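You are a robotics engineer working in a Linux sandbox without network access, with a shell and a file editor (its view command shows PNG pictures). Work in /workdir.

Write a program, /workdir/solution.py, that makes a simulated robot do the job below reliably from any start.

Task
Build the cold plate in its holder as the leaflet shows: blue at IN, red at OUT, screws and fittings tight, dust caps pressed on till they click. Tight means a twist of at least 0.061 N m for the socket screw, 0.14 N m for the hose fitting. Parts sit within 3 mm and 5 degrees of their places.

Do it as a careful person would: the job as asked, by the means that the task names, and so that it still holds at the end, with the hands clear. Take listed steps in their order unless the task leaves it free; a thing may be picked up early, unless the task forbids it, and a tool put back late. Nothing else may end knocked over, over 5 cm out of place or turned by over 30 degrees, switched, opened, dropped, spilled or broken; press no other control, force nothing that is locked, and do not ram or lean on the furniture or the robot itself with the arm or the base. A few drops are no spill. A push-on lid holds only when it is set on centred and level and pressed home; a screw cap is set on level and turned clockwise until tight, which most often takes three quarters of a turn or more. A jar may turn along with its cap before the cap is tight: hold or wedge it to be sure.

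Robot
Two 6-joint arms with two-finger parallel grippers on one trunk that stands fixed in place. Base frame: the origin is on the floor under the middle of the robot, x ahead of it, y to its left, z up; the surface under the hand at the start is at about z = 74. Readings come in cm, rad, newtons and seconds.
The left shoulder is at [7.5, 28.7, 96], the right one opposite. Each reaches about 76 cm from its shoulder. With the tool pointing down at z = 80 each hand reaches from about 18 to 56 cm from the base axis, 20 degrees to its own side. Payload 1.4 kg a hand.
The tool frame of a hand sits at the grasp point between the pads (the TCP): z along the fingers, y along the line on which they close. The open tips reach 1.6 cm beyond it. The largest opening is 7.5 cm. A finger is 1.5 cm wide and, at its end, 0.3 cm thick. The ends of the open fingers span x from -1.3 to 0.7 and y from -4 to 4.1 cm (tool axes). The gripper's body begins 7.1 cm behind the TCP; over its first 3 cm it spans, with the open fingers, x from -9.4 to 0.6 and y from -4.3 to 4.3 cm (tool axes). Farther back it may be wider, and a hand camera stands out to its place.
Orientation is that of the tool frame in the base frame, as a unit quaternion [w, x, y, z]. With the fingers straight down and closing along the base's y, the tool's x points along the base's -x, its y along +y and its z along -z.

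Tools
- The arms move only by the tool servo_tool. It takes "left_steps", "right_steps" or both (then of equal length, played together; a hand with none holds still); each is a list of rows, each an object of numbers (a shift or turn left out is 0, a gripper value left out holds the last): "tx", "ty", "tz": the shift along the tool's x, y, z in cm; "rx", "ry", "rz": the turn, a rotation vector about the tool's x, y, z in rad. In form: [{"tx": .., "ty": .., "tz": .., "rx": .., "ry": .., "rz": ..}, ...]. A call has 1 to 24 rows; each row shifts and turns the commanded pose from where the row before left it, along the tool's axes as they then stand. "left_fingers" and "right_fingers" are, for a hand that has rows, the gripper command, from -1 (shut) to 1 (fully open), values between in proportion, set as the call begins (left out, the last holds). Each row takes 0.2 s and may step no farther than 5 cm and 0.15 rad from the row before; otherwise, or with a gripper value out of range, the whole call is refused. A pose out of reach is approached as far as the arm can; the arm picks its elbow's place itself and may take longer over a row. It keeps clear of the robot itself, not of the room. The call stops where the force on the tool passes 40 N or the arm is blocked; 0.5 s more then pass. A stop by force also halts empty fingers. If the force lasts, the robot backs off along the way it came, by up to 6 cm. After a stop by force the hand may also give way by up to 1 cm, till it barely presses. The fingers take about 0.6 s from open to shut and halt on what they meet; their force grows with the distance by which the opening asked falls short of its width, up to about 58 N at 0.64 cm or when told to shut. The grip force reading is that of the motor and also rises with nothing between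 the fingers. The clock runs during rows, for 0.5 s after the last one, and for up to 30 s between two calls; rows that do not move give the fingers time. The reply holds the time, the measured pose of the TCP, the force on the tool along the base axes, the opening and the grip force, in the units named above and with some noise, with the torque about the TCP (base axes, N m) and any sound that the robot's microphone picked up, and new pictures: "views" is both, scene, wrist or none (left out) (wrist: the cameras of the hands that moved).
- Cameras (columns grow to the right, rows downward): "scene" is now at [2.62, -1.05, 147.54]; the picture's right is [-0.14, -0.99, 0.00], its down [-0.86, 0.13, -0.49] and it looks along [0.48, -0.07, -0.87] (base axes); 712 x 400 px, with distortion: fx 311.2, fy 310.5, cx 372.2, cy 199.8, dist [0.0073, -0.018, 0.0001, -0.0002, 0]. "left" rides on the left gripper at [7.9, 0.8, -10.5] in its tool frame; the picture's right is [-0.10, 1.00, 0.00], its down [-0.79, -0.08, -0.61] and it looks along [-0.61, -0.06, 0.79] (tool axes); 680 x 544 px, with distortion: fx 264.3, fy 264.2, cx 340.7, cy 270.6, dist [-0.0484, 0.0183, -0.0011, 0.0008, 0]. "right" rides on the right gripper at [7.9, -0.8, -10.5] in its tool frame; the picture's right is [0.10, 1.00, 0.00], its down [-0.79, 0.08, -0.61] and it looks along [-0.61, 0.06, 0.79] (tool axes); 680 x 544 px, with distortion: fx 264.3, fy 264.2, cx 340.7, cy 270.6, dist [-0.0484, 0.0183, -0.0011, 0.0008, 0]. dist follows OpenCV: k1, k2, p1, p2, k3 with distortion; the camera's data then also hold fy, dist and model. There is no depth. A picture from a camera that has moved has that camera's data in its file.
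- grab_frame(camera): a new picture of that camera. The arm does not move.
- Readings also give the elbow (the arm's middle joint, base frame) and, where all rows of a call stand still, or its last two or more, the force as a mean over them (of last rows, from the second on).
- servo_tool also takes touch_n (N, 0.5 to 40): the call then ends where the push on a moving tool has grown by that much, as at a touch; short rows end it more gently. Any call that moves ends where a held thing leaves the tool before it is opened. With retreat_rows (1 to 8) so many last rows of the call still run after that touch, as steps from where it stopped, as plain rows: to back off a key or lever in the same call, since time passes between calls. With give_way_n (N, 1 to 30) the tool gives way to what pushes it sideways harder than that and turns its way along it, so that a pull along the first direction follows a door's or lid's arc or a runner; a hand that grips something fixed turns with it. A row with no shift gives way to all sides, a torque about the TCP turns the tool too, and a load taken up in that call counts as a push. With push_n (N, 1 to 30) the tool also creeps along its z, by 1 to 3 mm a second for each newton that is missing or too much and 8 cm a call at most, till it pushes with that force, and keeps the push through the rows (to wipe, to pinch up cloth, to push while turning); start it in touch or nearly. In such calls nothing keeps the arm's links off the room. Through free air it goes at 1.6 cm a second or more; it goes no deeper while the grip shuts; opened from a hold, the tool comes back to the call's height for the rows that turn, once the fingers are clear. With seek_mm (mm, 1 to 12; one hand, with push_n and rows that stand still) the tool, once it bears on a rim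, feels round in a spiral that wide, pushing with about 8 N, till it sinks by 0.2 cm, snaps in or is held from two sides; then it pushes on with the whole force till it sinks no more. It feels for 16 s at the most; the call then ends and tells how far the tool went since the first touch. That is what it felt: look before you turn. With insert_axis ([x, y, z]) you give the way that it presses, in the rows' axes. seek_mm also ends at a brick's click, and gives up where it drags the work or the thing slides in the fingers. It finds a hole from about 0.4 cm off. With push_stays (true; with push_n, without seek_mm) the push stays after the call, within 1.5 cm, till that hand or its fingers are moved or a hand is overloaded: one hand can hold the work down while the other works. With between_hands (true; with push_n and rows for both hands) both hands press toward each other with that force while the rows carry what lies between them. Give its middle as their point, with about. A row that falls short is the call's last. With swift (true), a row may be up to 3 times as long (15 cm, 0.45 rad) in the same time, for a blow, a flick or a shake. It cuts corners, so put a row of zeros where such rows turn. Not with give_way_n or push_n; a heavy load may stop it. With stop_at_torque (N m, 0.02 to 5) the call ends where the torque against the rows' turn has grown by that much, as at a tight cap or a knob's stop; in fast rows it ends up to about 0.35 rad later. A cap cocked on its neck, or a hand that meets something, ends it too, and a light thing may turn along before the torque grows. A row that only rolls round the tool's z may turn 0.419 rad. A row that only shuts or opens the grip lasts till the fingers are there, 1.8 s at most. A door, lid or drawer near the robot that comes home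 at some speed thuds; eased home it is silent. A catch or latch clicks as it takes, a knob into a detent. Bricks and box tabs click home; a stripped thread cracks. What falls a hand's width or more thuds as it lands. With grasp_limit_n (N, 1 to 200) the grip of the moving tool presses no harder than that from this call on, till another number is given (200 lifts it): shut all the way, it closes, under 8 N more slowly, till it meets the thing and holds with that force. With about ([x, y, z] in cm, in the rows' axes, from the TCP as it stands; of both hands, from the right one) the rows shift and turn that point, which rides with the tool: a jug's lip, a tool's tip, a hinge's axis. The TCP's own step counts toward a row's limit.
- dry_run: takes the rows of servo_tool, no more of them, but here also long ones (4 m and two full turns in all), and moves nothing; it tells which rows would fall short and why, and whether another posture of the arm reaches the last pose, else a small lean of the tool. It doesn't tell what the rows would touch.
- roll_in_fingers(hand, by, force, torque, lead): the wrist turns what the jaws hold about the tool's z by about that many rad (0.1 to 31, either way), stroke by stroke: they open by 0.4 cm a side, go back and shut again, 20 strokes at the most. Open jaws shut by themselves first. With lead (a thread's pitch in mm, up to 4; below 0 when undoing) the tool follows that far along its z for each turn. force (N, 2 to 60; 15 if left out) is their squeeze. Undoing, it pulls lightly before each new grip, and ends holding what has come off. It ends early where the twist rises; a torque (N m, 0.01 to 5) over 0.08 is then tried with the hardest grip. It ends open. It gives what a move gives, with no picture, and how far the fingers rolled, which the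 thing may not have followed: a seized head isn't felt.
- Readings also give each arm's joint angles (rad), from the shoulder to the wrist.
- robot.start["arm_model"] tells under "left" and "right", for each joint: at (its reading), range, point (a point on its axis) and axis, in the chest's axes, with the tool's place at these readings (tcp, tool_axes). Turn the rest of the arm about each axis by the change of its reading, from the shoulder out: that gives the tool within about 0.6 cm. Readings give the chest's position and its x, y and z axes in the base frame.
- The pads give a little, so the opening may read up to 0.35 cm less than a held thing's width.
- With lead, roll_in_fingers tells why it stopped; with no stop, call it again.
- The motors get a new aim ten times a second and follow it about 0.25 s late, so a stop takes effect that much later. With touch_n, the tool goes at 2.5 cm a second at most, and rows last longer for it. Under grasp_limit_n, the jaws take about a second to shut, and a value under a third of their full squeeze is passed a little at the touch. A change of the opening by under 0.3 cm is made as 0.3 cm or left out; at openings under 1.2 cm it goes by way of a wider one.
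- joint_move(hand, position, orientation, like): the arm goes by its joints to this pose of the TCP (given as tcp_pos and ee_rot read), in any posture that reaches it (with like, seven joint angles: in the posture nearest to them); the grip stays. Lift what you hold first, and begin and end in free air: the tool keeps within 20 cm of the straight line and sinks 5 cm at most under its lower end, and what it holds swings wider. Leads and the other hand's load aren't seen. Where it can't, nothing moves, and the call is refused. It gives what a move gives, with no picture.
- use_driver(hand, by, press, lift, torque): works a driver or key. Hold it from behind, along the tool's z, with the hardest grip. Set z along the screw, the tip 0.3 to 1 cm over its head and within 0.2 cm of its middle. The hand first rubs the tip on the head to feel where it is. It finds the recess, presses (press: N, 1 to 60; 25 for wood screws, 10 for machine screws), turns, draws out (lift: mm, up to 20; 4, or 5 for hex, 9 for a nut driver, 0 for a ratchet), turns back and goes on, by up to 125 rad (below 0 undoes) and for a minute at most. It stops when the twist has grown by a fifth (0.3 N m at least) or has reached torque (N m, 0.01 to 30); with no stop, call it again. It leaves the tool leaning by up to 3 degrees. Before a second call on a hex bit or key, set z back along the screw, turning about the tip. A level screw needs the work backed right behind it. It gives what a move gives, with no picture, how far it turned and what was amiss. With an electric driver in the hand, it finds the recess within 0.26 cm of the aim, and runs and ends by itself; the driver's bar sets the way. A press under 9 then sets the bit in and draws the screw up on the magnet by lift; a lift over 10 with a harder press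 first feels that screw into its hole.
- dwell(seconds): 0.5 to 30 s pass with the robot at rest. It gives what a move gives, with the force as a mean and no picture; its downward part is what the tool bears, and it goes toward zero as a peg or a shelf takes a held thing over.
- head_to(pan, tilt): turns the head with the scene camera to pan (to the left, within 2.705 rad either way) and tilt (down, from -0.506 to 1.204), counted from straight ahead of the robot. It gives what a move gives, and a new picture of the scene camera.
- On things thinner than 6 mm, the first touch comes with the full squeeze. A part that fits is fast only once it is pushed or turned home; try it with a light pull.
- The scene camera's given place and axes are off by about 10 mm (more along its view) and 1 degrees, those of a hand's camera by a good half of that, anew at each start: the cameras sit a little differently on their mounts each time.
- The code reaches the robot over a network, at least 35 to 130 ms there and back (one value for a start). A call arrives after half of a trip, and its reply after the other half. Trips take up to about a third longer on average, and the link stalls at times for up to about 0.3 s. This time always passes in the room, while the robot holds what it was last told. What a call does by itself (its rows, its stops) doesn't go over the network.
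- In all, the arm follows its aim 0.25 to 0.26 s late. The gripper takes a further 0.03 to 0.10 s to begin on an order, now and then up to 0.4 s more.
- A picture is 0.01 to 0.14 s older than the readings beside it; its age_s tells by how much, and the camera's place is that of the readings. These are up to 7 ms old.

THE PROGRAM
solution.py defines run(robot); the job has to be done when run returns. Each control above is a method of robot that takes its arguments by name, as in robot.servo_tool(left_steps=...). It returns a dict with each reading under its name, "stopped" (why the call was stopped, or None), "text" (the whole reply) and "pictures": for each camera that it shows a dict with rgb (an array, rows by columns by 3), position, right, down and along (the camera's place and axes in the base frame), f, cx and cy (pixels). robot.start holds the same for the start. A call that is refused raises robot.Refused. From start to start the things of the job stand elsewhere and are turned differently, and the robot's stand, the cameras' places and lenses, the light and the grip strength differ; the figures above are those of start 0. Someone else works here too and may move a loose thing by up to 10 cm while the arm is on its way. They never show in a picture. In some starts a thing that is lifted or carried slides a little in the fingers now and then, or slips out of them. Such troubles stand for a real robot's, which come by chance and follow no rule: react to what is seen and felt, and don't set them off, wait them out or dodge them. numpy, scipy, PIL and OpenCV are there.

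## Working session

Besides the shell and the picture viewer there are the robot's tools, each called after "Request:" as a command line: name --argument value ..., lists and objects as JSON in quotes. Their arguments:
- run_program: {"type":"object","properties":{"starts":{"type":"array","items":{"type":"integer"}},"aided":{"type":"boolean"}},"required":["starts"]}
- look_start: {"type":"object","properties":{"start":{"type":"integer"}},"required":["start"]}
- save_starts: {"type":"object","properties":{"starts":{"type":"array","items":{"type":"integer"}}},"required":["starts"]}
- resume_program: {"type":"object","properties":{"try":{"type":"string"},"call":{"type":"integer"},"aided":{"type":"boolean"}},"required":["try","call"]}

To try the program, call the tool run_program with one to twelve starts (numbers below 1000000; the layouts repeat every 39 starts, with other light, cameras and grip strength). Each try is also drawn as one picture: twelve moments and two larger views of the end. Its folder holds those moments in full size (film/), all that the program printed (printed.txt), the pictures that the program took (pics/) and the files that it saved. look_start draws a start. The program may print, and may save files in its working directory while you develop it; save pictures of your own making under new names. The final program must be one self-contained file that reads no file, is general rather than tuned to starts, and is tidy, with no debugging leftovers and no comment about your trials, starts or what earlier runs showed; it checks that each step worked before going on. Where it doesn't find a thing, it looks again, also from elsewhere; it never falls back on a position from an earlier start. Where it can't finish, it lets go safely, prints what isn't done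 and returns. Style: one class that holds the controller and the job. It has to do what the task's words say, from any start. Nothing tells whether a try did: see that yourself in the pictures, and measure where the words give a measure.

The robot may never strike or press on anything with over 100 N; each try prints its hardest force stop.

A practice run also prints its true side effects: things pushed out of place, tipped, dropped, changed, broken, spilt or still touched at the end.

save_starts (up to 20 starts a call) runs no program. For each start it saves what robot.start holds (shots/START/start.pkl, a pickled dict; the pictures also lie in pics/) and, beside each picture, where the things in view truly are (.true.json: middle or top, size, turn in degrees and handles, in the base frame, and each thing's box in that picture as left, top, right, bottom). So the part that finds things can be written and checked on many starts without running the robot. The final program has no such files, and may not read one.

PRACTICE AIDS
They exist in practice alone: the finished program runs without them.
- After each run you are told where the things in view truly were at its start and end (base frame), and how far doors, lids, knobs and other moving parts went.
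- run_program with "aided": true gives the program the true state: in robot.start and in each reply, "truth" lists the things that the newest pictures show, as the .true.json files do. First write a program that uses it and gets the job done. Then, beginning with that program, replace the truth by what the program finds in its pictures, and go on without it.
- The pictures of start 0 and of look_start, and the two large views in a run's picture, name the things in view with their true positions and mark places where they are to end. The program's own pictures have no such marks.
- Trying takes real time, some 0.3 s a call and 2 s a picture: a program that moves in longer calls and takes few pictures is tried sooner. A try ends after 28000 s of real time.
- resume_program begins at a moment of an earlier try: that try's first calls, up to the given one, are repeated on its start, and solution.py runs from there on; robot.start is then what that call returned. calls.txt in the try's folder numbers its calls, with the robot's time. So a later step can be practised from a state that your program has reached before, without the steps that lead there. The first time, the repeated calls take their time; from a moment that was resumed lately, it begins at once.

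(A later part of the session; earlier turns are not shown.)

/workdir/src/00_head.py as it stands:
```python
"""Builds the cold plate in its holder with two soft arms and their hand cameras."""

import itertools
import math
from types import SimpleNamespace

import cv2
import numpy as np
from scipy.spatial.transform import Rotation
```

```bash
cd /workdir && cat src/50_sight.py src/60_handling.py; cat dev/dev.py dev/e5.py dev/e6.py dev/o2.py dev/build.py dev/ed.py
```

```text
    # ---- seeing ------------------------------------------------------------------------------

    def look(self, hand):
        """A new view from a hand's camera, with the grippers masked out."""
        arm = self.arms[hand]
        view = make_view(self.call("grab_frame", camera=hand)["pictures"][hand])
        view.q, view.swing, view.opening = self.joints(hand), arm.way[0], self.opening(hand)
        self.place_view(hand, view)
        self.mask(view, self.tool(OTHER[hand]), gripper_hulls(self.opening(OTHER[hand])))
        if arm.held:
            arm.held.T = view.tool @ arm.grasp
        return view

    def place_view(self, hand, view):
        errors = self.arms[hand].errors
        view.tool = self.arms[hand].drift @ true_tool(hand, view.q, view.swing, errors)[0]
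        view.T = view.tool @ camera_mount(hand, errors)
        view.hidden[4:-4, 4:-4] = 0
        self.mask(view, view.tool, gripper_hulls(view.opening))

    @staticmethod
    def mask(view, T, hulls):
        for hull in hulls:
            pixels = project(view, apply(T, hull))
            pixels = pixels[pixels[:, 0] > -999]
            if len(pixels) > 2:
                outline = cv2.convexHull(np.rint(pixels).astype(np.int32))
                cv2.fillConvexPoly(view.hidden, outline, 255)
                cv2.polylines(view.hidden, [outline], True, 255, 3)

    def outlook(self, hand, point, heading, lean, distance):
        """The clear tool pose nearest to that heading and lean from which the camera sees the point past the fingers."""
        radial = self.bearing(hand, point)
        for share, extra in sorted(itertools.product((1, 0.7, 0.4, 0), (0, 0.15, -0.15, 0.3, -0.3, 0.5, -0.5, 0.7, -0.7)),
                                   key=lambda option: abs(option[1]) - option[0]):
            T = pose(point, attitude(radial + share * wrap(heading - radial), lean + extra)) @ pose((-2.5, 0, -distance))
            if self.solve(hand, T)[2] > 0.7 and self.clearance(hand, T, 7.5) > 2.5:
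                return T
        return None

    def calibrate(self, hand):
        """Learns where the camera and the fingers truly are, from views of the fingers and of the holder."""
        arm, centre, views = self.arms[hand], self.holder.T[:3, 3], []
        radial = self.bearing(hand, centre)
        for turn, lean, distance, aside in ((0, 0.3, 19, 0), (0.3, 0.1, 14, 12), (1.2, 0.5, 13, 0), (0.4, 0.85, 14, 0),
                                            (-0.6, 0.8, 14, 0), (-1.2, 0.4, 13, 0), (-0.3, 0.4, 12, -6), (0, 0.5, 11, 0)):
            T = self.outlook(hand, centre + EY * aside * SIDE[hand], radial + turn * SIDE[hand], lean, distance)
            if T is not None:
                self.travel(hand, T)
                views.append(self.look(hand))
        self.calibrate_mount(hand, views)
        for view in views + views[:2]:
            self.place_view(hand, view)
            guesses = [nudged(self.holder.T, np.r_[np.zeros(5), turn]) for turn in (0, 0.05, -0.05, 0.1, -0.1)]
            guesses = sweep(view, guesses, holder_outline, 5) if len(arm.sightings) < 3 else guesses
            fits = [fit_pose([view], T, holder_outline, (2, 2, 2, 0.1, 0.1, 0.1), (14, 8, 4, 2, 2)) for T in guesses[:2]]
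            fit = max(fits, key=lambda fit: fit.score, default=None)
            if fit and fit.score > 0.6 and fit.count > 120 and not any(s.q is view.q for s in arm.sightings):
                self.learn(hand, view, fit, self.holder.T)
        if len(arm.sightings) < 5:
            raise RuntimeError(f"the {hand} camera does not make out the holder")

    def calibrate_mount(self, hand, views):
        """The fingers stay dark in every view while the background changes, so the brightest pixels outline them."""
        edges = finger_outline(views[0].opening)
        first = views[0]
        picture = dict(rgb=200 * np.sort([view.image for view in views], 0)[len(views) // 2:].mean(0),
                       f=first.f[0], fy=first.f[1], cx=first.c[0], cy=first.c[1], dist=first.dist)
        view = make_view(picture, camera_mount(hand, ERROR_MEAN))
        view.q = view.swing = None
        guesses = sweep(view, [pose(view.T[:3, 2] * depth) for depth in np.arange(-1.5, 1.6, 0.3)], lambda eye: edges, 2.2)
        fits = [fit_pose([view], T, lambda eye: edges, (1, 1, 1, 0.02, 0.02, 0.02), (14, 8, 4, 2, 2)) for T in guesses[:4]]
        fit = max(fits, key=lambda fit: fit.score)
        if fit.score < 0.6:
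            raise RuntimeError(f"the {hand} camera does not make out its fingers")
        self.learn(hand, view, fit, np.eye(4))

    def learn(self, hand, view, fit, T):
        """Adds a sighting of something that is known to stand at T, and fits the arm's errors to all sightings."""
        arm = self.arms[hand]
        arm.sightings.append(SimpleNamespace(q=view.q, swing=view.swing, relative=inverse(view.T) @ fit.T, T=T,
                                             noise=np.linalg.inv(fit.info + 1e-3 * np.eye(6))))
        for _ in range(3):
            info = np.diag(ERROR_SPREAD ** -2.0)
            pull = info @ (ERROR_MEAN - arm.errors)
            for sighting in arm.sightings:
                tool, slopes = np.eye(4), np.zeros((6, len(ERROR_MEAN)))
                if sighting.q is not None:
                    tool, slopes = true_tool(hand, sighting.q, sighting.swing, arm.errors)
                camera = tool @ camera_mount(hand, arm.errors)
                seen = camera @ sighting.relative
                J = lever(seen[:3, 3] - tool[:3, 3]) @ slopes
                J[:, -6:] = lever(seen[:3, 3] - camera[:3, 3]) @ np.kron(np.eye(2), tool[:3, :3])
                weighted = np.linalg.solve(sighting.noise + 1e-6 * J[:, :6] @ J[:, :6].T, J).T
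                info, pull = info + weighted @ J, pull + weighted @ offset(seen, sighting.T)
            arm.errors = arm.errors + np.linalg.solve(info, pull)

    def outline(self, *things):
        """The outline of the things, in the first one's frame, less what other things hide."""
        into, pieces = inverse(things[0].T), []
        for thing in things:
            others = [t for t in self.things if t is not thing and t.shape and norm(t.T[:3, 3] - thing.T[:3, 3]) < 13]
            boxes = [(inverse(thing.T) @ t.T @ frame, half) for t in others for frame, half in t.boxes]
            pieces.append((thing.shape, into @ thing.T, boxes))

        def edges_from(eye):
            found = []
            for shape, T, boxes in pieces:
                local = apply(inverse(T), eye)
                edges = shape.outline(local)
                edges = edges[~obstructed(local, edges[:, :3], boxes)] if boxes else edges
                found.append(np.hstack([apply(T, edges[:, :3]), edges[:, 3:6] @ T[:3, :3].T,
                                        edges[:, 6:9] @ T[:3, :3].T, edges[:, 9:]]))
            return np.vstack(found)
        return edges_from

    def anchor(self, hand, view):
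        """Puts a view right by the holder and the topmost plate in it, and with it the arm's place nearby."""
        plates = [t for t in self.things if t.fitted and t.shape.half == PLATE]
        outline = self.outline(self.holder, *sorted(plates, key=lambda t: t.T[2, 3])[-1:])
        fit = fit_pose([view], self.holder.T, outline, (0.1, 0.1, 0.1, 0.004, 0.004, 0.004), (8, 4, 2, 2))
        if fit.score > 0.5 and fit.count > 40:
            arm = self.arms[hand]
            arm.drift = self.holder.T @ inverse(fit.T) @ arm.drift
            view.T, view.tool = (self.holder.T @ inverse(fit.T) @ T for T in (view.T, view.tool))
            if arm.held:
                arm.held.T = view.tool @ arm.grasp
        return view

    def match(self, thing, views, guesses, radius, spread, basis=np.eye(6)):
        """The best fit of a thing to the views, from guesses that may be so many cm off in the last view."""
        outline, eye = self.outline(thing), views[-1].T[:3, 3]
        level = middle(thing)[2]
        fits = []
        for T in sweep(views[-1], guesses, outline, radius)[:4]:
            centre = apply(T, EZ * thing.shape.height / 2)
            if spread[2] < spread[0]:
                T = shifted(T, on_level(eye, centre, level) - centre)
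            fits.append(fit_pose(views, T, outline, spread, (6, 3, 2, 2), basis))
        return max(fits, key=lambda fit: fit.score, default=SimpleNamespace(T=thing.T, score=0.0, count=0))

    def find(self, thing, views, rough):
        """Refines where a loose thing lies; tells if it is there."""
        centre = middle(thing)
        turns = (0,) if not rough else np.arange(0, 6.28, 0.17) if thing.shape.profile else (0, 0.1, -0.1)
        guesses = [turned_about(thing.T, centre, EZ * turn) for turn in turns]
        fit = self.match(thing, views, guesses, 1.2 if rough else 0.4, (0.5, 0.5, 0.15, 0.01, 0.01, 0.2))
        if fit.score > 0.4:
            thing.T = fit.T
        return fit.score > 0.4

    def check_grasp(self, hand, *views):
        """Measures how the held part sits in the fingers, where it can slide and pivot; tells if it is there."""
        arm, tool = self.arms[hand], views[-1].tool
        pinch = apply(tool, 1.2 * EZ)
        basis = lever(arm.held.T[:3, 3] - pinch) @ np.kron(np.eye(2), tool[:3, :3])
        fit = fit_pose(views, arm.held.T, self.outline(arm.held), (0.02, 0.02, 0.02, 0.01, 0.015, 0.01), (4, 2, 2), basis)
        if fit.score < 0.65:
            guesses = [turned_about(arm.held.T, pinch, tool[:3, 1] * turn) for turn in np.arange(-0.3, 0.31, 0.06)]
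            slid = self.match(arm.held, views, guesses, 0.8, (0.2, 0.2, 0.2, 0.02, 0.1, 0.02), basis)
            fit = slid if slid.score > fit.score + 0.1 else fit
        if fit.score > 0.35:
            arm.held.T, arm.grasp = fit.T, inverse(tool) @ fit.T
        self.last_fit = fit
        return fit.score > 0.35

    # ---- taking and setting down -------------------------------------------------------------

    def ease(self, hand, T, opening, spare):
        """How well the hand can work at T and leave it upward: above zero where it can at all."""
        q = self.solve(hand, T)
        if joint_room(q) < 0.02:
            return -1.0
        gap = self.clearance(hand, T, opening, spare, q)
        if gap < 0.1 or self.clearance(hand, shifted(T, 3.5 * EZ), opening, spare) < 0.1:
            return -1.0
        return 2 * math.sqrt(min(gap, 1.2)) + min(joint_room(q), 0.3) + 1.5 * min(q[2], 1.2)

    def plan(self, thing, goals, spare=()):
        """The best way to take the thing so that it can be set down at one of the goal poses."""
        best = None
        for hand, (point, tips, heading, width) in itertools.product(HANDS, grip_ways(thing)):
            opening = min(width + 1.6, 7.5)
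            for lean in np.arange(-0.6, 0.9, 0.06):
                T = grip_pose(point, tips, heading, lean)
                merit = self.ease(hand, T, opening, [thing])
                if merit < 0:
                    continue
                for goal in goals:
                    there = goal @ inverse(thing.T) @ T
                    ease = self.ease(hand, there, width + 0.6, [thing, *spare])
                    total = merit + ease - abs(lean - 0.1) - 0.3 * abs(wrap(yaw_of(there[:3, 1]) - math.pi / 2 - self.bearing(hand, goal[:3, 3])))
                    if ease > 0 and (best is None or total > best.merit):
                        best = SimpleNamespace(merit=total, hand=hand, heading=heading, lean=lean, width=width,
                                               opening=opening, goal=goal)
        return best

    @staticmethod
    def planned_grip(thing, plan):
        point, tips, heading, _ = min(grip_ways(thing), key=lambda way: abs(wrap(way[2] - plan.heading)))
        return grip_pose(point, tips, heading, plan.lean)

    def inspect(self, thing):
        """Looks at a loose thing from close by with the nearer hand; tells if it is there."""
        centre = middle(thing)
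        hand = "left" if centre[1] > 0 else "right"
        self.park(OTHER[hand])
        T = self.outlook(hand, centre, self.bearing(hand, centre), 0.1, 8)
        self.travel(hand, T, **{hand + "_fingers": 1.0})
        return self.find(thing, [self.look(hand)], True)

    def take(self, thing, plan):
        """Picks the thing up; tells if the hand holds it."""
        hand, arm = plan.hand, self.arms[plan.hand]
        self.park(OTHER[hand])
        self.travel(hand, shifted(self.planned_grip(thing, plan), 3.5 * EZ), [thing])
        self.set_fingers(hand, max(plan.opening, 4.5))
        if not self.find(thing, [self.look(hand)], False):
            return False
        self.set_fingers(hand, plan.opening)
        self.slide(hand, shifted(self.planned_grip(thing, plan), 0.3 * EZ))
        self.find(thing, [self.look(hand)], False)
        T = self.planned_grip(thing, plan)
        self.slide(hand, T)
        self.settle(hand, T, 0.09, tries=5)
        width = self.set_fingers(hand, 0, thing.shape.squeeze)
        if abs(width - plan.width + 0.1) < 0.35:
            arm.held, arm.grasp = thing, squared_up(thing, inverse(self.tool(hand)) @ thing.T)
        else:
            self.set_fingers(hand, plan.opening)
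        self.slide(hand, shifted(T, 3.5 * EZ), 1.0)
        return arm.held is not None

    def release(self, hand, gap=0.6):
        """Lets go without a jerk and draws the hand up."""
        arm = self.arms[hand]
        T = self.tool(hand)
        self.drive(hand, [self.joints(hand) + arm.sag])
        self.set_fingers(hand, self.opening(hand) + gap)
        if arm.held:
            arm.held.T, arm.held = T @ arm.grasp, None
        self.slide(hand, shifted(T, 3.5 * EZ), 1.0)

    def line_up(self, hand, goal, heights):
        """Brings the held part over its goal at each of the heights in turn, guided by the hand's camera."""
        arm = self.arms[hand]
        for height in heights:
            self.check_grasp(hand, self.anchor(hand, self.look(hand)))
            T = shifted(goal, height * EZ) @ inverse(arm.grasp)
            self.slide(hand, T)
            self.settle(hand, T, 0.06, arm.grasp[:3, 3])

    def lower(self, hand, goal, push=1.5, near=0.1):
        """Lets the held part down into its seat, feeling round where it catches; gives the height that is left."""
        arm = self.arms[hand]
        T = goal @ inverse(arm.grasp)
        self.slide(hand, shifted(T, -0.1 * EZ), 0.25, push=0)
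        for radius in (0.1, 0.2, 0.3, 0.4):
            left = (self.tool(hand) @ arm.grasp)[2, 3] - goal[2, 3]
            if left < near:
                break
            self.circle(hand, shifted(T, left * EZ), radius, push)
        return (self.tool(hand) @ arm.grasp)[2, 3] - goal[2, 3]

    def circle(self, hand, T, radius, push):
        steps = [radius * rot(EZ * angle)[:, 0] for angle in np.arange(0, 6.3, 0.52)] + [0]
        self.move(hand, [self.solve(hand, shifted(T, step)) for step in steps], push=push)



import pickle,os,time,traceback
np.set_printoptions(precision=2,suppress=True,linewidth=200)
rad=np.radians
def P(p,hd,ln): return pose(p,attitude(rad(hd),rad(ln)))
def fm(T):
    z=T[:3,2];return f"({T[0,3]:.2f},{T[1,3]:.2f},{T[2,3]:.2f}|y{np.degrees(yaw_of(T[:3,0])):.1f} t{np.degrees(np.arccos(np.clip(z[2],-1,1))):.1f}@{np.degrees(yaw_of(z)):.0f})"
KIND={'copper base plate':'base','skived fin insert':'fin','fibre gasket':'gasket','manifold block':'manifold','socket screw':'screw','hose fitting':'blue fitting','dust cap':'blue cap'}
class Dev(Assembler):
    def __init__(s,robot):
        s.n=0;s.saved=[];super().__init__(robot)
    def say(s,*a):
        with open('o.txt','a') as f: print(f'[{s.n}]',*a,file=f)
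    def call(s,c,**k):
        o=super().call(c,**k);s.n+=1
        with open('t.txt','a') as f: print(f'[{s.n}]',c,{a:(len(b) if 'steps' in a else b) for a,b in k.items()},o.get('text','').replace('\n',' | '),file=f)
        if o.get('stopped'): s.say('STOPPED',o['stopped'])
        return o
    def keep(s,v,**k):
        d={a:b for a,b in vars(v).items() if a not in('image','slopes','hidden')}
        d.update(k,png=cv2.imencode('.png',np.clip(np.rint(v.image*200),0,255).astype(np.uint8))[1],mask=cv2.imencode('.png',v.hidden)[1],n=s.n,truth=s.now.get('truth'))
        os.makedirs('v',exist_ok=True);pickle.dump(d,open(f'v/{s.n}.pkl','wb'))
    def look(s,h):
        v=super().look(h);v.n=s.n;s.keep(v,hand=h,things=[(t.kind,t.T.copy()) for t in s.things]);return v
    def learn(s,h,v,fit,T):
        super().learn(h,v,fit,T)
        if s.verbose: s.say('learn',h,round(fit.score,2),fit.count,offset(T,fit.T)*[10,10,10,57,57,57])
    verbose=True
    def checkpoint(s,name):
        sh=[t.shape for t in s.things]
        for t in s.things:t.shape=None
        pickle.dump({k:v for k,v in vars(s).items() if k not in('robot','now')},open(f'ck_{name}.pkl','wb'));s.say('CHECKPOINT',name)
        for t,x in zip(s.things,sh):t.shape=x
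    def restore(s,f):
        vars(s).update(pickle.load(open(f,'rb')))
        for t in s.things:t.shape=SHAPES.get(t.kind)
    def truth_survey(s):
        for h in HANDS:s.park(h)
        o=s.call('head_to',pan=0.05,tilt=1.0);s.keep(make_view(o['pictures']['scene']),hand='scene');s.things=[]
        for t in o['truth']:
            c=np.array(t['centre']);k=KIND.get(t['name']);y=rad(t['yaw'])
            if k=='gasket':
                H=c*[1,1,0]+[12,-18,74];s.holder=make_thing('holder',pose(H));s.things.append(s.holder)
                for d,hf,z in(((-12,18),(1.6,4.5),1.7),((-12,21),(3.3,.45),1.7),((-12,15),(3.3,.45),1.7),((-5,-18),(1.7,5.7),1.3),((-13,-18),(1.4,7),2),((-4,-32),(2,3),13.5)):s.things.append(make_thing('fixture',pose(H+(*d,0)),[block(hf,z)]))
                s.things.append(make_thing('fixture',pose(H+(25,-23,0)),[block((9,21),26.5)]))
            if t['name']=='cold plate leaflet':s.things.append(make_thing('fixture',flat(*c[:2],74,y+np.pi/2)@pose((-9.65,0,0),rot(EY*.47)),[block((2,21),30,(2,0))]))
            if k and SHAPES[k].profile:s.things.append(make_thing(k,lying(c,y,rad(t['tilt']),SHAPES[k].height)))
            elif k:s.things.append(make_thing(k,flat(*c[:2],t['foot_top_z'][0],y)))
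        s.say([(t.kind,fm(t.T)) for t in s.things if t.shape])
def run(robot):
    s=Dev(robot)
    try: main(s)
    except Exception: s.say(traceback.format_exc()[-900:])
def logged(name,f=lambda r:r):
    def g(s,*a,**k):
        n=s.n;r=getattr(Assembler,name)(s,*a,**k);s.say(name,f(s,r,n,*a));return r
    setattr(Dev,name,g)
U=np.array([10,10,10,57.3,57.3,57.3])
def fo(A,B): return ' '.join(f'{x:.1f}' for x in offset(A,B)*U)
logged('match',lambda s,r,n,t,*a:f'{t.kind} {r.score:.2f} n{r.count} d {fo(t.T,r.T)}')
logged('anchor',lambda s,r,n,h,v:fo(s.holder.T,s.arms[h].drift@s.holder.T))
logged('plan',lambda s,r,n,t,*a:r and f'{t.kind} {r.hand} hd{np.degrees(wrap(r.heading)):.0f} lean{np.degrees(r.lean):.0f} m{r.merit:.2f} goal{fm(r.goal)}')
logged('settle',lambda s,r,n,h,T,*a:f'{r} {s.n-n} calls {fo(T,s.tool(h))}')
logged('lower',lambda s,r,n,*a:f'{r:.2f} {s.n-n} calls')
logged('take',lambda s,r,n,t,p:f'{r} w{s.opening(p.hand)}')
def tr(s,h,ks):
    s.call('grab_frame',camera=h);s.say([(KIND[x['name']],x['centre'],x['yaw'],x['tilt'],x['foot_top_z']) for x in s.now['truth'] if KIND.get(x['name']) in ks and norm(x['centre']-s.holder.T[:3,3])<9])
def _cg(s,h,*v):
    g=s.arms[h].grasp;r=Assembler.check_grasp(s,h,*v);s.say('grasp',r,f'{s.last_fit.score:.2f} n{s.last_fit.count}',fo(g,s.arms[h].grasp));return r
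Dev.check_grasp=_cg
def main(s):
    s.restore('/workdir/runs/016_start8/ck_cal.pkl')
    f=[t for t in s.things if t.kind=='fixture'][0];f.boxes=[block((1.6,4.5),1.7),block((3.3,.45),1.7,(0,3)),block((3.3,.45),1.7,(0,-3))]
    get=lambda k:[t for t in s.things if t.kind==k and not t.fitted][0]
    base=get('base');seat=s.holder.T@flat(0,0,HOLDER_HEIGHT,-np.pi/2)
    for k,rel,gate,up in(('base',(0,0,0),.7,0),('fin',(2.1,0,.5),.45,.17),('fin',(-2.1,0,.5),.45,.17),('gasket',(0,0,.75),1.15,.4),('manifold',(0,0,.95),.95,0)):
        t=get(k);s.inspect(t);goals=[seat@flat(*rel,y) for y in ((0,) if k=='manifold' else (0,np.pi))]
        p=s.plan(t,goals,[x for x in s.things if x.fitted]+[s.holder]);h=p.hand
        assert s.take(t,p)
        s.travel(h,shifted(p.goal,3.5*EZ)@inverse(s.arms[h].grasp))
        s.line_up(h,p.goal,(gate+.2,gate));s.lower(h,shifted(p.goal,EZ*up))
        s.release(h);t.T=p.goal
        if k=='fin':
            c=t.T[:3,3];T=grip_pose(c,76.6,s.bearing(h,c),.45)
            s.travel(h,shifted(T,EZ*1.5),left_fingers=-.7);s.slide(h,shifted(T,.3*EZ));s.settle(h,shifted(T,.3*EZ),.1)
            for F in(6,20):s.move(h,[s.solve(h,shifted(T,-.02*F*EZ))]*2,push=F)
            s.slide(h,shifted(T,3*EZ))
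        s.travel(h,s.outlook(h,seat[:3,3],s.bearing(h,seat[:3,3]),.2,9),**{h+'_fingers':1.})
        v=s.anchor(h,s.look(h));f=s.match(t,[v],[t.T],.5,(.3,.3,.3,.05,.05,.05));t.fitted=True
        tr(s,h,[k])
        if k=='base': t.T=s.match(t,[v],[t.T],.5,(.3,.3,.01,.001,.001,.05)).T;seat=flat(*t.T[:2,3],74.8,-np.pi/2+wrap(yaw_of(t.T[:3,0])+np.pi/2,np.pi))
        s.checkpoint(k)
def main(s):
    s.restore('/workdir/runs/016_start8/ck_fin.pkl');h='left';a=s.arms[h]
    for t in s.things:
        if t.kind!='fin':continue
        c=t.T[:3,3];T=grip_pose(c,76.68,s.bearing(h,c),.45)
        s.travel(h,shifted(T,EZ*1.5),left_fingers=-.9);s.slide(h,shifted(T,.2*EZ));s.settle(h,shifted(T,.2*EZ),.1)
        for F in(6,12,20):
            s.move(h,[s.solve(h,shifted(T,-.02*F*EZ))]*2,push=F);s.say(fo(T,s.tool(h)),s.now['left_wrist_force']);tr(s,h,['fin'])
        for r in(.3,.6):
            circle=[r*rot(EZ*x)[:,0] for x in np.arange(0,6.3,.52)]+[0]
            s.move(h,[s.solve(h,shifted(T,p-.2*EZ)) for p in circle],push=8);s.say(fo(T,s.tool(h)),s.now['left_wrist_force']);tr(s,h,['fin'])
        s.slide(h,shifted(T,3*EZ));tr(s,h,['fin'])
# offline helpers v2
import sys,glob,pickle,os,time
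_o=open('/workdir/dev/off.py').read()
for _f in sorted(glob.glob('/workdir/src/*.py'))+['/workdir/dev/dev.py']: globals().setdefault('_s',[]).append(open(_f).read())
exec(''.join(_s))
exec(_o[_o.index('def proj'):].replace("exec(open('/workdir/src/20_vision.py').read())",''))
def lv(f):
    d=pickle.load(open(f,'rb'));rgb=cv2.imdecode(d['png'],1)
    v=make_view(dict(rgb=rgb,f=d['f'][0],fy=d['f'][1],cx=d['c'][0],cy=d['c'][1],dist=d['dist']),d['T']);vars(v).update(d);v.rgb=rgb;v.hidden=cv2.imdecode(d['mask'],0);return v
def vfiles(run): return sorted(glob.glob(f'/workdir/runs/{run}/v/*.pkl'),key=lambda f:(os.path.dirname(f),int(os.path.basename(f)[:-4])))
def meta(f): return pickle.load(open(f,'rb'))
def label(im,t): cv2.putText(im,str(t),(2,12),0,.42,(255,0,255));return im
import sys,glob,symtable,builtins,re
s=''.join(open(f).read() for f in sorted(glob.glob('/workdir/src/*.py'))+sys.argv[1:])
compile(s,'solution.py','exec');top=symtable.symtable(s,'s','exec')
known={x.get_name() for x in top.get_symbols() if x.is_assigned() or x.is_imported() or x.is_namespace()}|set(dir(builtins))
def walk(t):
    for x in t.get_symbols():
        if x.is_global() and x.is_referenced() and x.get_name() not in known: print('UNDEFINED',x.get_name(),'in',t.get_name())
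    for c in t.get_children():walk(c)
walk(top)
for m in set(re.findall(r'self\.(\w+)\(',s)):
    if f'def {m}(' not in s: print('NO METHOD',m)
open('/workdir/solution.py','w').write(s);print('built',s.count('\n'),'lines')
import glob
def rep(a,b,n=1):
    fs=[f for f in glob.glob('/workdir/src/*.py')+['/workdir/dev/dev.py'] if a in open(f).read()]
    c=sum(open(f).read().count(a) for f in fs)
    if c!=n: print('!! count',c,repr(a[:70]));return
    for f in fs: s=open(f).read();open(f,'w').write(s.replace(a,b))
def redef(text):
    """replace function/method of the same name"""
    import re
    text=text.strip('\n')+'\n';m=re.search(r'^( *)def (\w+)\(',text,re.M);ind,name=m.groups()
    for f in sorted(glob.glob('/workdir/src/*.py')):
        L=open(f).read().split('\n')
        for i,l in enumerate(L):
            if l.startswith(f'{ind}def {name}('):
                j=i+1
                while j<len(L) and (not L[j].strip() or L[j].startswith(ind+' ')): j+=1
                while not L[j-1].strip(): j-=1
                if L[i-1].strip().startswith('@'): i-=1
                open(f,'w').write('\n'.join(L[:i]+text.split('\n')[:-1]+L[j:]));return
    print('!! no def',name)
```

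Request:
look_start --start 8

```text
clock: 0.0
left_tcp_pos: [31.83, 23.83, 95.61]
left_ee_rot: [0.006, 0.001, 1.0, 0.003]
left_wrist_force: [0.3, -0.3, 0.3]
left_ft_torque: [0.02, 0.0, -0.01]
left_grip_width: 7.49
left_gripper_force: 0.0
left_joint angles: [0.206, 0.133, 0.0, 1.777, 1.222, 1.578, 0.204]
left_elbow: [11.4, 28.89, 122.2]
right_tcp_pos: [29.52, -40.36, 97.84]
right_ee_rot: [-0.007, 0.002, 1.0, -0.004]
right_wrist_force: [0.6, 0.9, -0.1]
right_ft_torque: [0.01, -0.01, 0.02]
right_grip_width: 7.49
right_gripper_force: 0.1
right_joint angles: [-0.349, 0.106, 0.0, 1.723, 1.323, 1.585, -0.346]
right_elbow: [10.5, -31.6, 122.22]
chest position: [0.0, 0.01, 96.0]
chest axes: [[1.0, 0.0, 0.0], [0.0, 1.0, 0.0], [0.0, 0.0, 1.0]]
head pan, tilt: [0.143, 0.993]
pictures: runs/021_start8/pics/000_scene.png, runs/021_start8/pics/000_right.png, runs/021_start8/pics/000_left.png
```

```bash
cd /workdir && ls runs && cat runs/020_start8/o.txt | cut -c1-220 && cat dev/off.py
```

```text
002_start1
004_start0
005_start0
006_start0
007_start0
008_start0
008_start2
008_start5
008_start8
009_start0
010_start0
010_start2
011_start0
012_start0
013_start0
014_start11
015_start8
016_start8
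017_start8
018_start8
019_start8
020_start8
021_start8
[39] match base 0.96 n212 d -2.0 1.6 0.7 0.0 -0.1 0.1
[39] plan base left hd82 lean31 m7.75 goal(53.50,8.00,74.80|y90.0 t0.0@0)
[42] match base 0.96 n236 d 0.5 -0.1 1.2 0.1 -0.0 -0.1
[45] match base 0.91 n236 d -0.6 -0.3 -1.0 0.0 0.1 -0.0
[51] settle False 5 calls -0.5 -1.1 -0.3 -0.0 0.2 0.1
[54] take True w5.59
[57] anchor 1.5 0.9 0.7 -0.0 -0.0 0.0
[57] grasp True 0.74 n199 0.1 0.0 0.1 0.0 -0.3 0.2
[68] settle False 10 calls 0.5 -0.1 1.2 0.5 -0.2 0.2
[69] anchor 1.3 1.1 -0.3 -0.1 -0.1 0.0
[69] grasp True 0.88 n199 0.2 0.0 0.1 0.0 0.2 0.0
[79] settle True 9 calls -0.3 0.2 -0.8 -0.4 0.0 -0.0
[81] lower 0.04 2 calls
[86] anchor 0.4 0.1 0.2 -0.0 -0.1 -0.0
[86] match base 0.95 n242 d -0.2 -0.0 0.9 0.3 -0.1 0.1
[87] [('base', [53.5, 8.0, 75.7], 90.0, 0, [74.8, 76.5])]
[87] match base 0.91 n242 d 0.3 -0.2 0.0 -0.0 -0.0 -0.1
[87] CHECKPOINT base
[89] match fin 0.75 n127 d -1.3 2.4 0.4 -0.0 -0.0 -1.8
[89] plan fin left hd61 lean24 m8.12 goal(53.52,5.88,75.30|y-90.1 t0.0@0)
[92] match fin 0.82 n115 d -0.2 1.1 0.6 0.0 -0.0 1.1
[95] match fin 0.89 n115 d -1.0 -1.2 -0.1 0.1 -0.0 0.3
[97] settle True 1 calls 0.0 -0.8 -0.6 -0.2 -0.1 0.0
[100] take True w3.19
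[102] anchor 0.6 -0.4 0.8 -0.0 -0.0 -0.1
[102] match fin 0.97 n67 d 0.3 -0.0 0.8 0.2 0.8 -0.1
[102] grasp True 0.97 n67 -0.6 -0.0 -0.6 -0.1 0.8 0.2
[113] settle False 10 calls -0.5 -0.6 0.1 -0.2 0.1 -0.3
[114] anchor 0.2 -0.5 -0.3 0.1 -0.0 -0.2
[114] grasp True 0.85 n67 -0.0 -0.0 0.0 -0.0 -0.1 0.0
[125] settle False 10 calls 0.7 -0.2 0.0 -0.2 0.0 -0.0
[126] lower -0.14 1 calls
[133] settle True 2 calls -0.1 0.4 -0.0 -0.0 -0.2 -0.1
[138] anchor 0.5 -0.1 0.0 0.0 -0.1 -0.0
[138] match fin 0.76 n127 d 0.2 -0.1 -0.7 -0.0 -0.1 0.3
[139] [('fin', [53.6, 5.9, 75.9], -90.0, 0, [75.3, 76.6])]
[139] CHECKPOINT fin
[141] match fin 0.80 n115 d -1.2 -0.0 0.1 -0.0 -0.0 -0.1
[141] plan fin left hd-21 lean17 m8.21 goal(53.53,10.08,75.30|y89.9 t0.0@0)
[144] match fin 0.86 n115 d -0.5 0.4 0.4 -0.1 -0.1 -0.1
[147] match fin 0.78 n115 d -0.4 1.2 -0.9 -0.0 -0.0 -0.1
[149] settle True 1 calls -0.3 0.0 0.4 0.2 0.2 0.0
[152] take True w3.15
[154] anchor 0.6 -0.6 1.1 -0.0 -0.0 -0.1
[154] match fin 0.91 n71 d 0.9 0.1 0.7 0.1 1.6 -0.0
[154] grasp True 0.91 n71 -1.1 0.1 -0.4 -0.0 1.6 0.0
[157] settle True 2 calls 0.1 -0.2 -0.2 -0.0 -0.0 0.3
[158] anchor 0.1 -0.4 -0.7 -0.1 0.1 -0.1
[158] grasp True 0.95 n71 -0.0 0.0 0.0 0.0 -0.1 -0.0
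[165] settle True 6 calls 0.4 0.1 0.3 0.2 -0.2 -0.1
[166] lower 0.07 1 calls
[173] settle True 2 calls -0.3 -0.2 -0.2 -0.1 -0.1 -0.1
[178] anchor 1.2 0.6 1.2 0.0 -0.1 0.0
[178] match fin 0.56 n127 d 0.5 -0.2 2.3 0.5 0.5 -0.2
[179] [('fin', [53.6, 5.9, 75.9], -90.0, 0, [75.3, 76.6]), ('fin', [53.9, 10.0, 76.3], 90.0, 10, [75.3, 77.2])]
[179] CHECKPOINT fin
[181] match gasket 0.93 n338 d -1.5 1.7 0.7 0.1 -0.2 -0.0
[181] plan gasket left hd-90 lean31 m7.73 goal(53.53,7.98,75.55|y-90.1 t0.0@0)
[184] match gasket 0.78 n338 d -1.1 0.8 -0.2 0.1 0.1 0.1
[187] match gasket 0.73 n338 d -0.6 -1.4 -1.5 0.4 0.1 -0.1
[189] settle True 1 calls -0.0 -0.2 -1.0 -0.1 -0.0 0.2
[192] take True w5.55
[194] anchor 1.9 0.9 1.5 -0.0 -0.1 -0.0
[194] match gasket 0.61 n299 d 0.1 0.5 0.1 -0.7 0.4 -0.1
[194] grasp True 0.59 n300 0.1 0.0 0.0 0.2 -0.7 0.0
[199] settle True 4 calls -0.2 0.4 -0.6 -0.1 -0.1 0.2
[200] anchor 1.9 0.8 0.5 -0.1 -0.1 0.0
[200] match gasket 0.67 n299 d 0.1 0.7 0.3 -0.1 0.2 -0.0
[200] grasp True 0.64 n299 0.1 0.0 0.0 0.1 -0.2 0.1
[201] settle True 0 calls 0.1 -0.1 0.4 -0.0 -0.0 -0.1
[206] lower 0.19 5 calls
[211] anchor 0.3 0.1 -0.1 -0.0 -0.0 -0.0
[211] match gasket 0.80 n286 d -0.4 -0.2 0.3 0.5 -0.7 0.3
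[212] [('gasket', [53.6, 8.0, 75.7], -90.0, 0, [75.6, 75.8])]
[212] CHECKPOINT gasket
[214] match manifold 0.96 n364 d -1.8 0.4 1.1 0.1 0.0 -0.4
[214] plan manifold left hd-88 lean10 m7.12 goal(53.53,7.98,75.75|y-90.1 t0.0@0)
[217] match manifold 0.93 n364 d -2.0 0.1 -0.3 0.3 0.1 0.3
[220] match manifold 0.92 n364 d 0.6 1.0 -0.0 0.2 0.0 0.0
[222] settle True 1 calls 0.1 -0.7 -0.3 0.0 0.1 -0.3
[225] take True w5.59
[227] anchor -0.7 0.7 -0.5 -0.0 -0.0 -0.0
[227] grasp True 0.84 n323 -0.1 -0.0 -0.0 -0.1 -0.0 -0.2
[231] settle True 3 calls 0.3 0.1 -0.7 -0.1 -0.3 0.2
[232] anchor 0.6 0.4 -0.5 -0.0 -0.0 -0.0
[232] grasp True 0.89 n322 -0.0 0.0 0.0 -0.0 0.0 -0.1
[235] settle True 2 calls 0.2 0.1 -0.9 0.0 -0.0 -0.1
[236] lower 0.06 1 calls
[241] anchor -0.1 -0.6 -0.5 0.0 0.0 -0.1
[241] match manifold 0.93 n364 d 0.3 0.1 1.2 1.4 -0.1 0.1
[242] [('manifold', [53.6, 8.0, 76.7], -90.0, 1, [75.8, 77.7])]
[242] CHECKPOINT manifold
# offline helpers
import sys,json,glob,pickle,os
exec(open('/workdir/src/00_head.py').read()); exec(open('/workdir/src/10_geometry.py').read()); exec(open('/workdir/dev/lib1.py').read())
np.set_printoptions(precision=3,suppress=True,linewidth=200)
def mkview(d,rgb):
    R=np.array([d['right'],d['down'],d['along']]).T; U,_,V=np.linalg.svd(R)
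    return SimpleNamespace(rgb=rgb,T=pose(d['position'],U@V),f=np.array([d['f'],d['fy']]),c=np.array([d['cx'],d['cy']]),dist=np.array(d['dist']))
def loadview(f):
    return mkview(json.load(open(f[:-4]+'.json')),cv2.imread(f)[...,::-1].copy())
def proj(v,Pw,T=None):
    X=apply(inverse(v.T if T is None else T),Pw); z=np.maximum(X[...,2],1e-3); x=X[...,0]/z;y=X[...,1]/z
    k1,k2,p1,p2,k3=v.dist; r=np.minimum(x*x+y*y,4);g=1+r*(k1+r*k2)
    return np.stack([x*g+2*p1*x*y+p2*(r+2*x*x),y*g+p1*(r+2*y*y)+2*p2*x*y],-1)*v.f+v.c
def rect(v,Tp,xr,yr,s,grid=1,T=None):
    xs=np.arange(*xr,1/s*np.sign(xr[1]-xr[0]));ys=np.arange(*yr,1/s*np.sign(yr[1]-yr[0]));X,Y=np.meshgrid(xs,ys)
    uv=proj(v,apply(Tp,np.stack([X,Y,0*X],-1)),T).astype(np.float32)
    im=cv2.remap(v.rgb,uv[...,0],uv[...,1],cv2.INTER_CUBIC)[...,::-1].copy()
    if grid:
        for x in np.arange(np.ceil(min(xr)),max(xr),grid):
            i=int(abs(x-xr[0])*s);cv2.putText(im,f'{x:g}',(i-4,10),0,.35,(255,0,255))
            for y in np.arange(np.ceil(min(yr)),max(yr),grid):
                j=int(abs(y-yr[0])*s);cv2.circle(im,(i,j),1,(0,0,255),-1);cv2.putText(im,f'{y:g}',(0,j+3),0,.35,(255,0,255))
    return im
exec(open('/workdir/src/20_vision.py').read())
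def prep(v):
    v.image=v.rgb.astype(np.float32)/200; v.hidden=np.zeros(v.rgb.shape[:2],np.uint8); v.hidden[:3]=v.hidden[-3:]=255; v.hidden[:,:3]=v.hidden[:,-3:]=255
    return v
def draw(v,T,outline,sc=3,pad=15,im=None,size=None):
    e=outline(apply(inverse(T),v.T[:3,3])); uv=project(v,apply(T,e[:,:3])); r,s,c,seen=measure_edges(v,T,e,2)
    ok=(uv>=0).all(1)&(uv<v.rgb.shape[1::-1]).all(1)
    lo=np.maximum(uv[ok].min(0)-pad,0).astype(int);hi=(uv[ok].max(0)+pad).astype(int)
    if size: sc=min(size[0]/(hi[0]-lo[0]),size[1]/(hi[1]-lo[1]))
    im=cv2.resize(v.rgb[lo[1]:hi[1],lo[0]:hi[0],::-1],None,fx=sc,fy=sc,interpolation=cv2.INTER_CUBIC)
    good=np.zeros(len(e),int);good[seen]=1+((np.abs(s)<.8)&(c>.04))
    for p,g in zip(uv,good): cv2.circle(im,tuple(int(x) for x in ((p-lo+.5)*sc-.5)*16),14,[(255,255,0),(255,0,255),(0,255,0)][g],-1,cv2.LINE_AA,4)
    return im
def tile(ims,cols,f):
    h=max(i.shape[0] for i in ims); w=max(i.shape[1] for i in ims)
    M=np.zeros((-(-len(ims)//cols)*h,cols*w,3),np.uint8)
    for k,i in enumerate(ims): M[k//cols*h:k//cols*h+i.shape[0],k%cols*w:k%cols*w+i.shape[1]]=i
    cv2.imwrite(f,M)
def shape_fit(items,fn,p,names,its=4,basis=np.eye(6),spread=[1,1,1,.1,.1,.1],reaches=(4,2,2)):
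    """items: list of [views,T]; fn(eye,p)"""
    p=np.array(p,float)
    for it in range(its):
        A=np.eye(len(p))/.1**2;b=np.zeros(len(p));sc=[];res=[]
        for item in items:
            f=fit_pose(item[0],item[1],lambda e:fn(e,p),spread,reaches,basis(item[1]) if callable(basis) else basis); item[1]=T=f.T; sc.append(f.score)
            Js=[];rs=[];ws=[]
            for v in item[0]:
                eye=apply(inverse(T),v.T[:3,3]);e=fn(eye,p);r,s,c,seen=measure_edges(v,T,e,2)
                cols=[]
                for k in range(len(p)):
                    e2=fn(eye,p+1e-5*np.eye(len(p))[k])
                    cols.append((((e2-e)[seen,:3]@T[:3,:3].T)*r[:,:3]).sum(1)/1e-5 if len(e2)==len(e) else 0*s)
                Js.append(np.c_[r@(basis(T) if callable(basis) else basis),np.array(cols).T]);rs.append(s);ws.append(np.clip(c/.1-.15,0,1)/(1+(s/.8)**2)**2/.5)
            J=np.vstack(Js);s=np.concatenate(rs);w=np.concatenate(ws);n=len(spread)
            M=J.T@(J*w[:,None]);g=J.T@(w*s);M[:n,:n]+=np.diag(1/np.square(spread));K=M[n:,:n]@np.linalg.inv(M[:n,:n])
            A+=M[n:,n:]-K@M[:n,n:];b+=g[n:]-K@g[:n];res.append(np.median(np.abs(s)))
        p+=np.linalg.solve(A,b)*1.3
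    print(' '.join(f'{n}={x:.3f}' for n,x in zip(names.split(),p)),'score',np.percentile(sc,[5,50]).round(2),'res',np.median(res).round(3))
    return p
```

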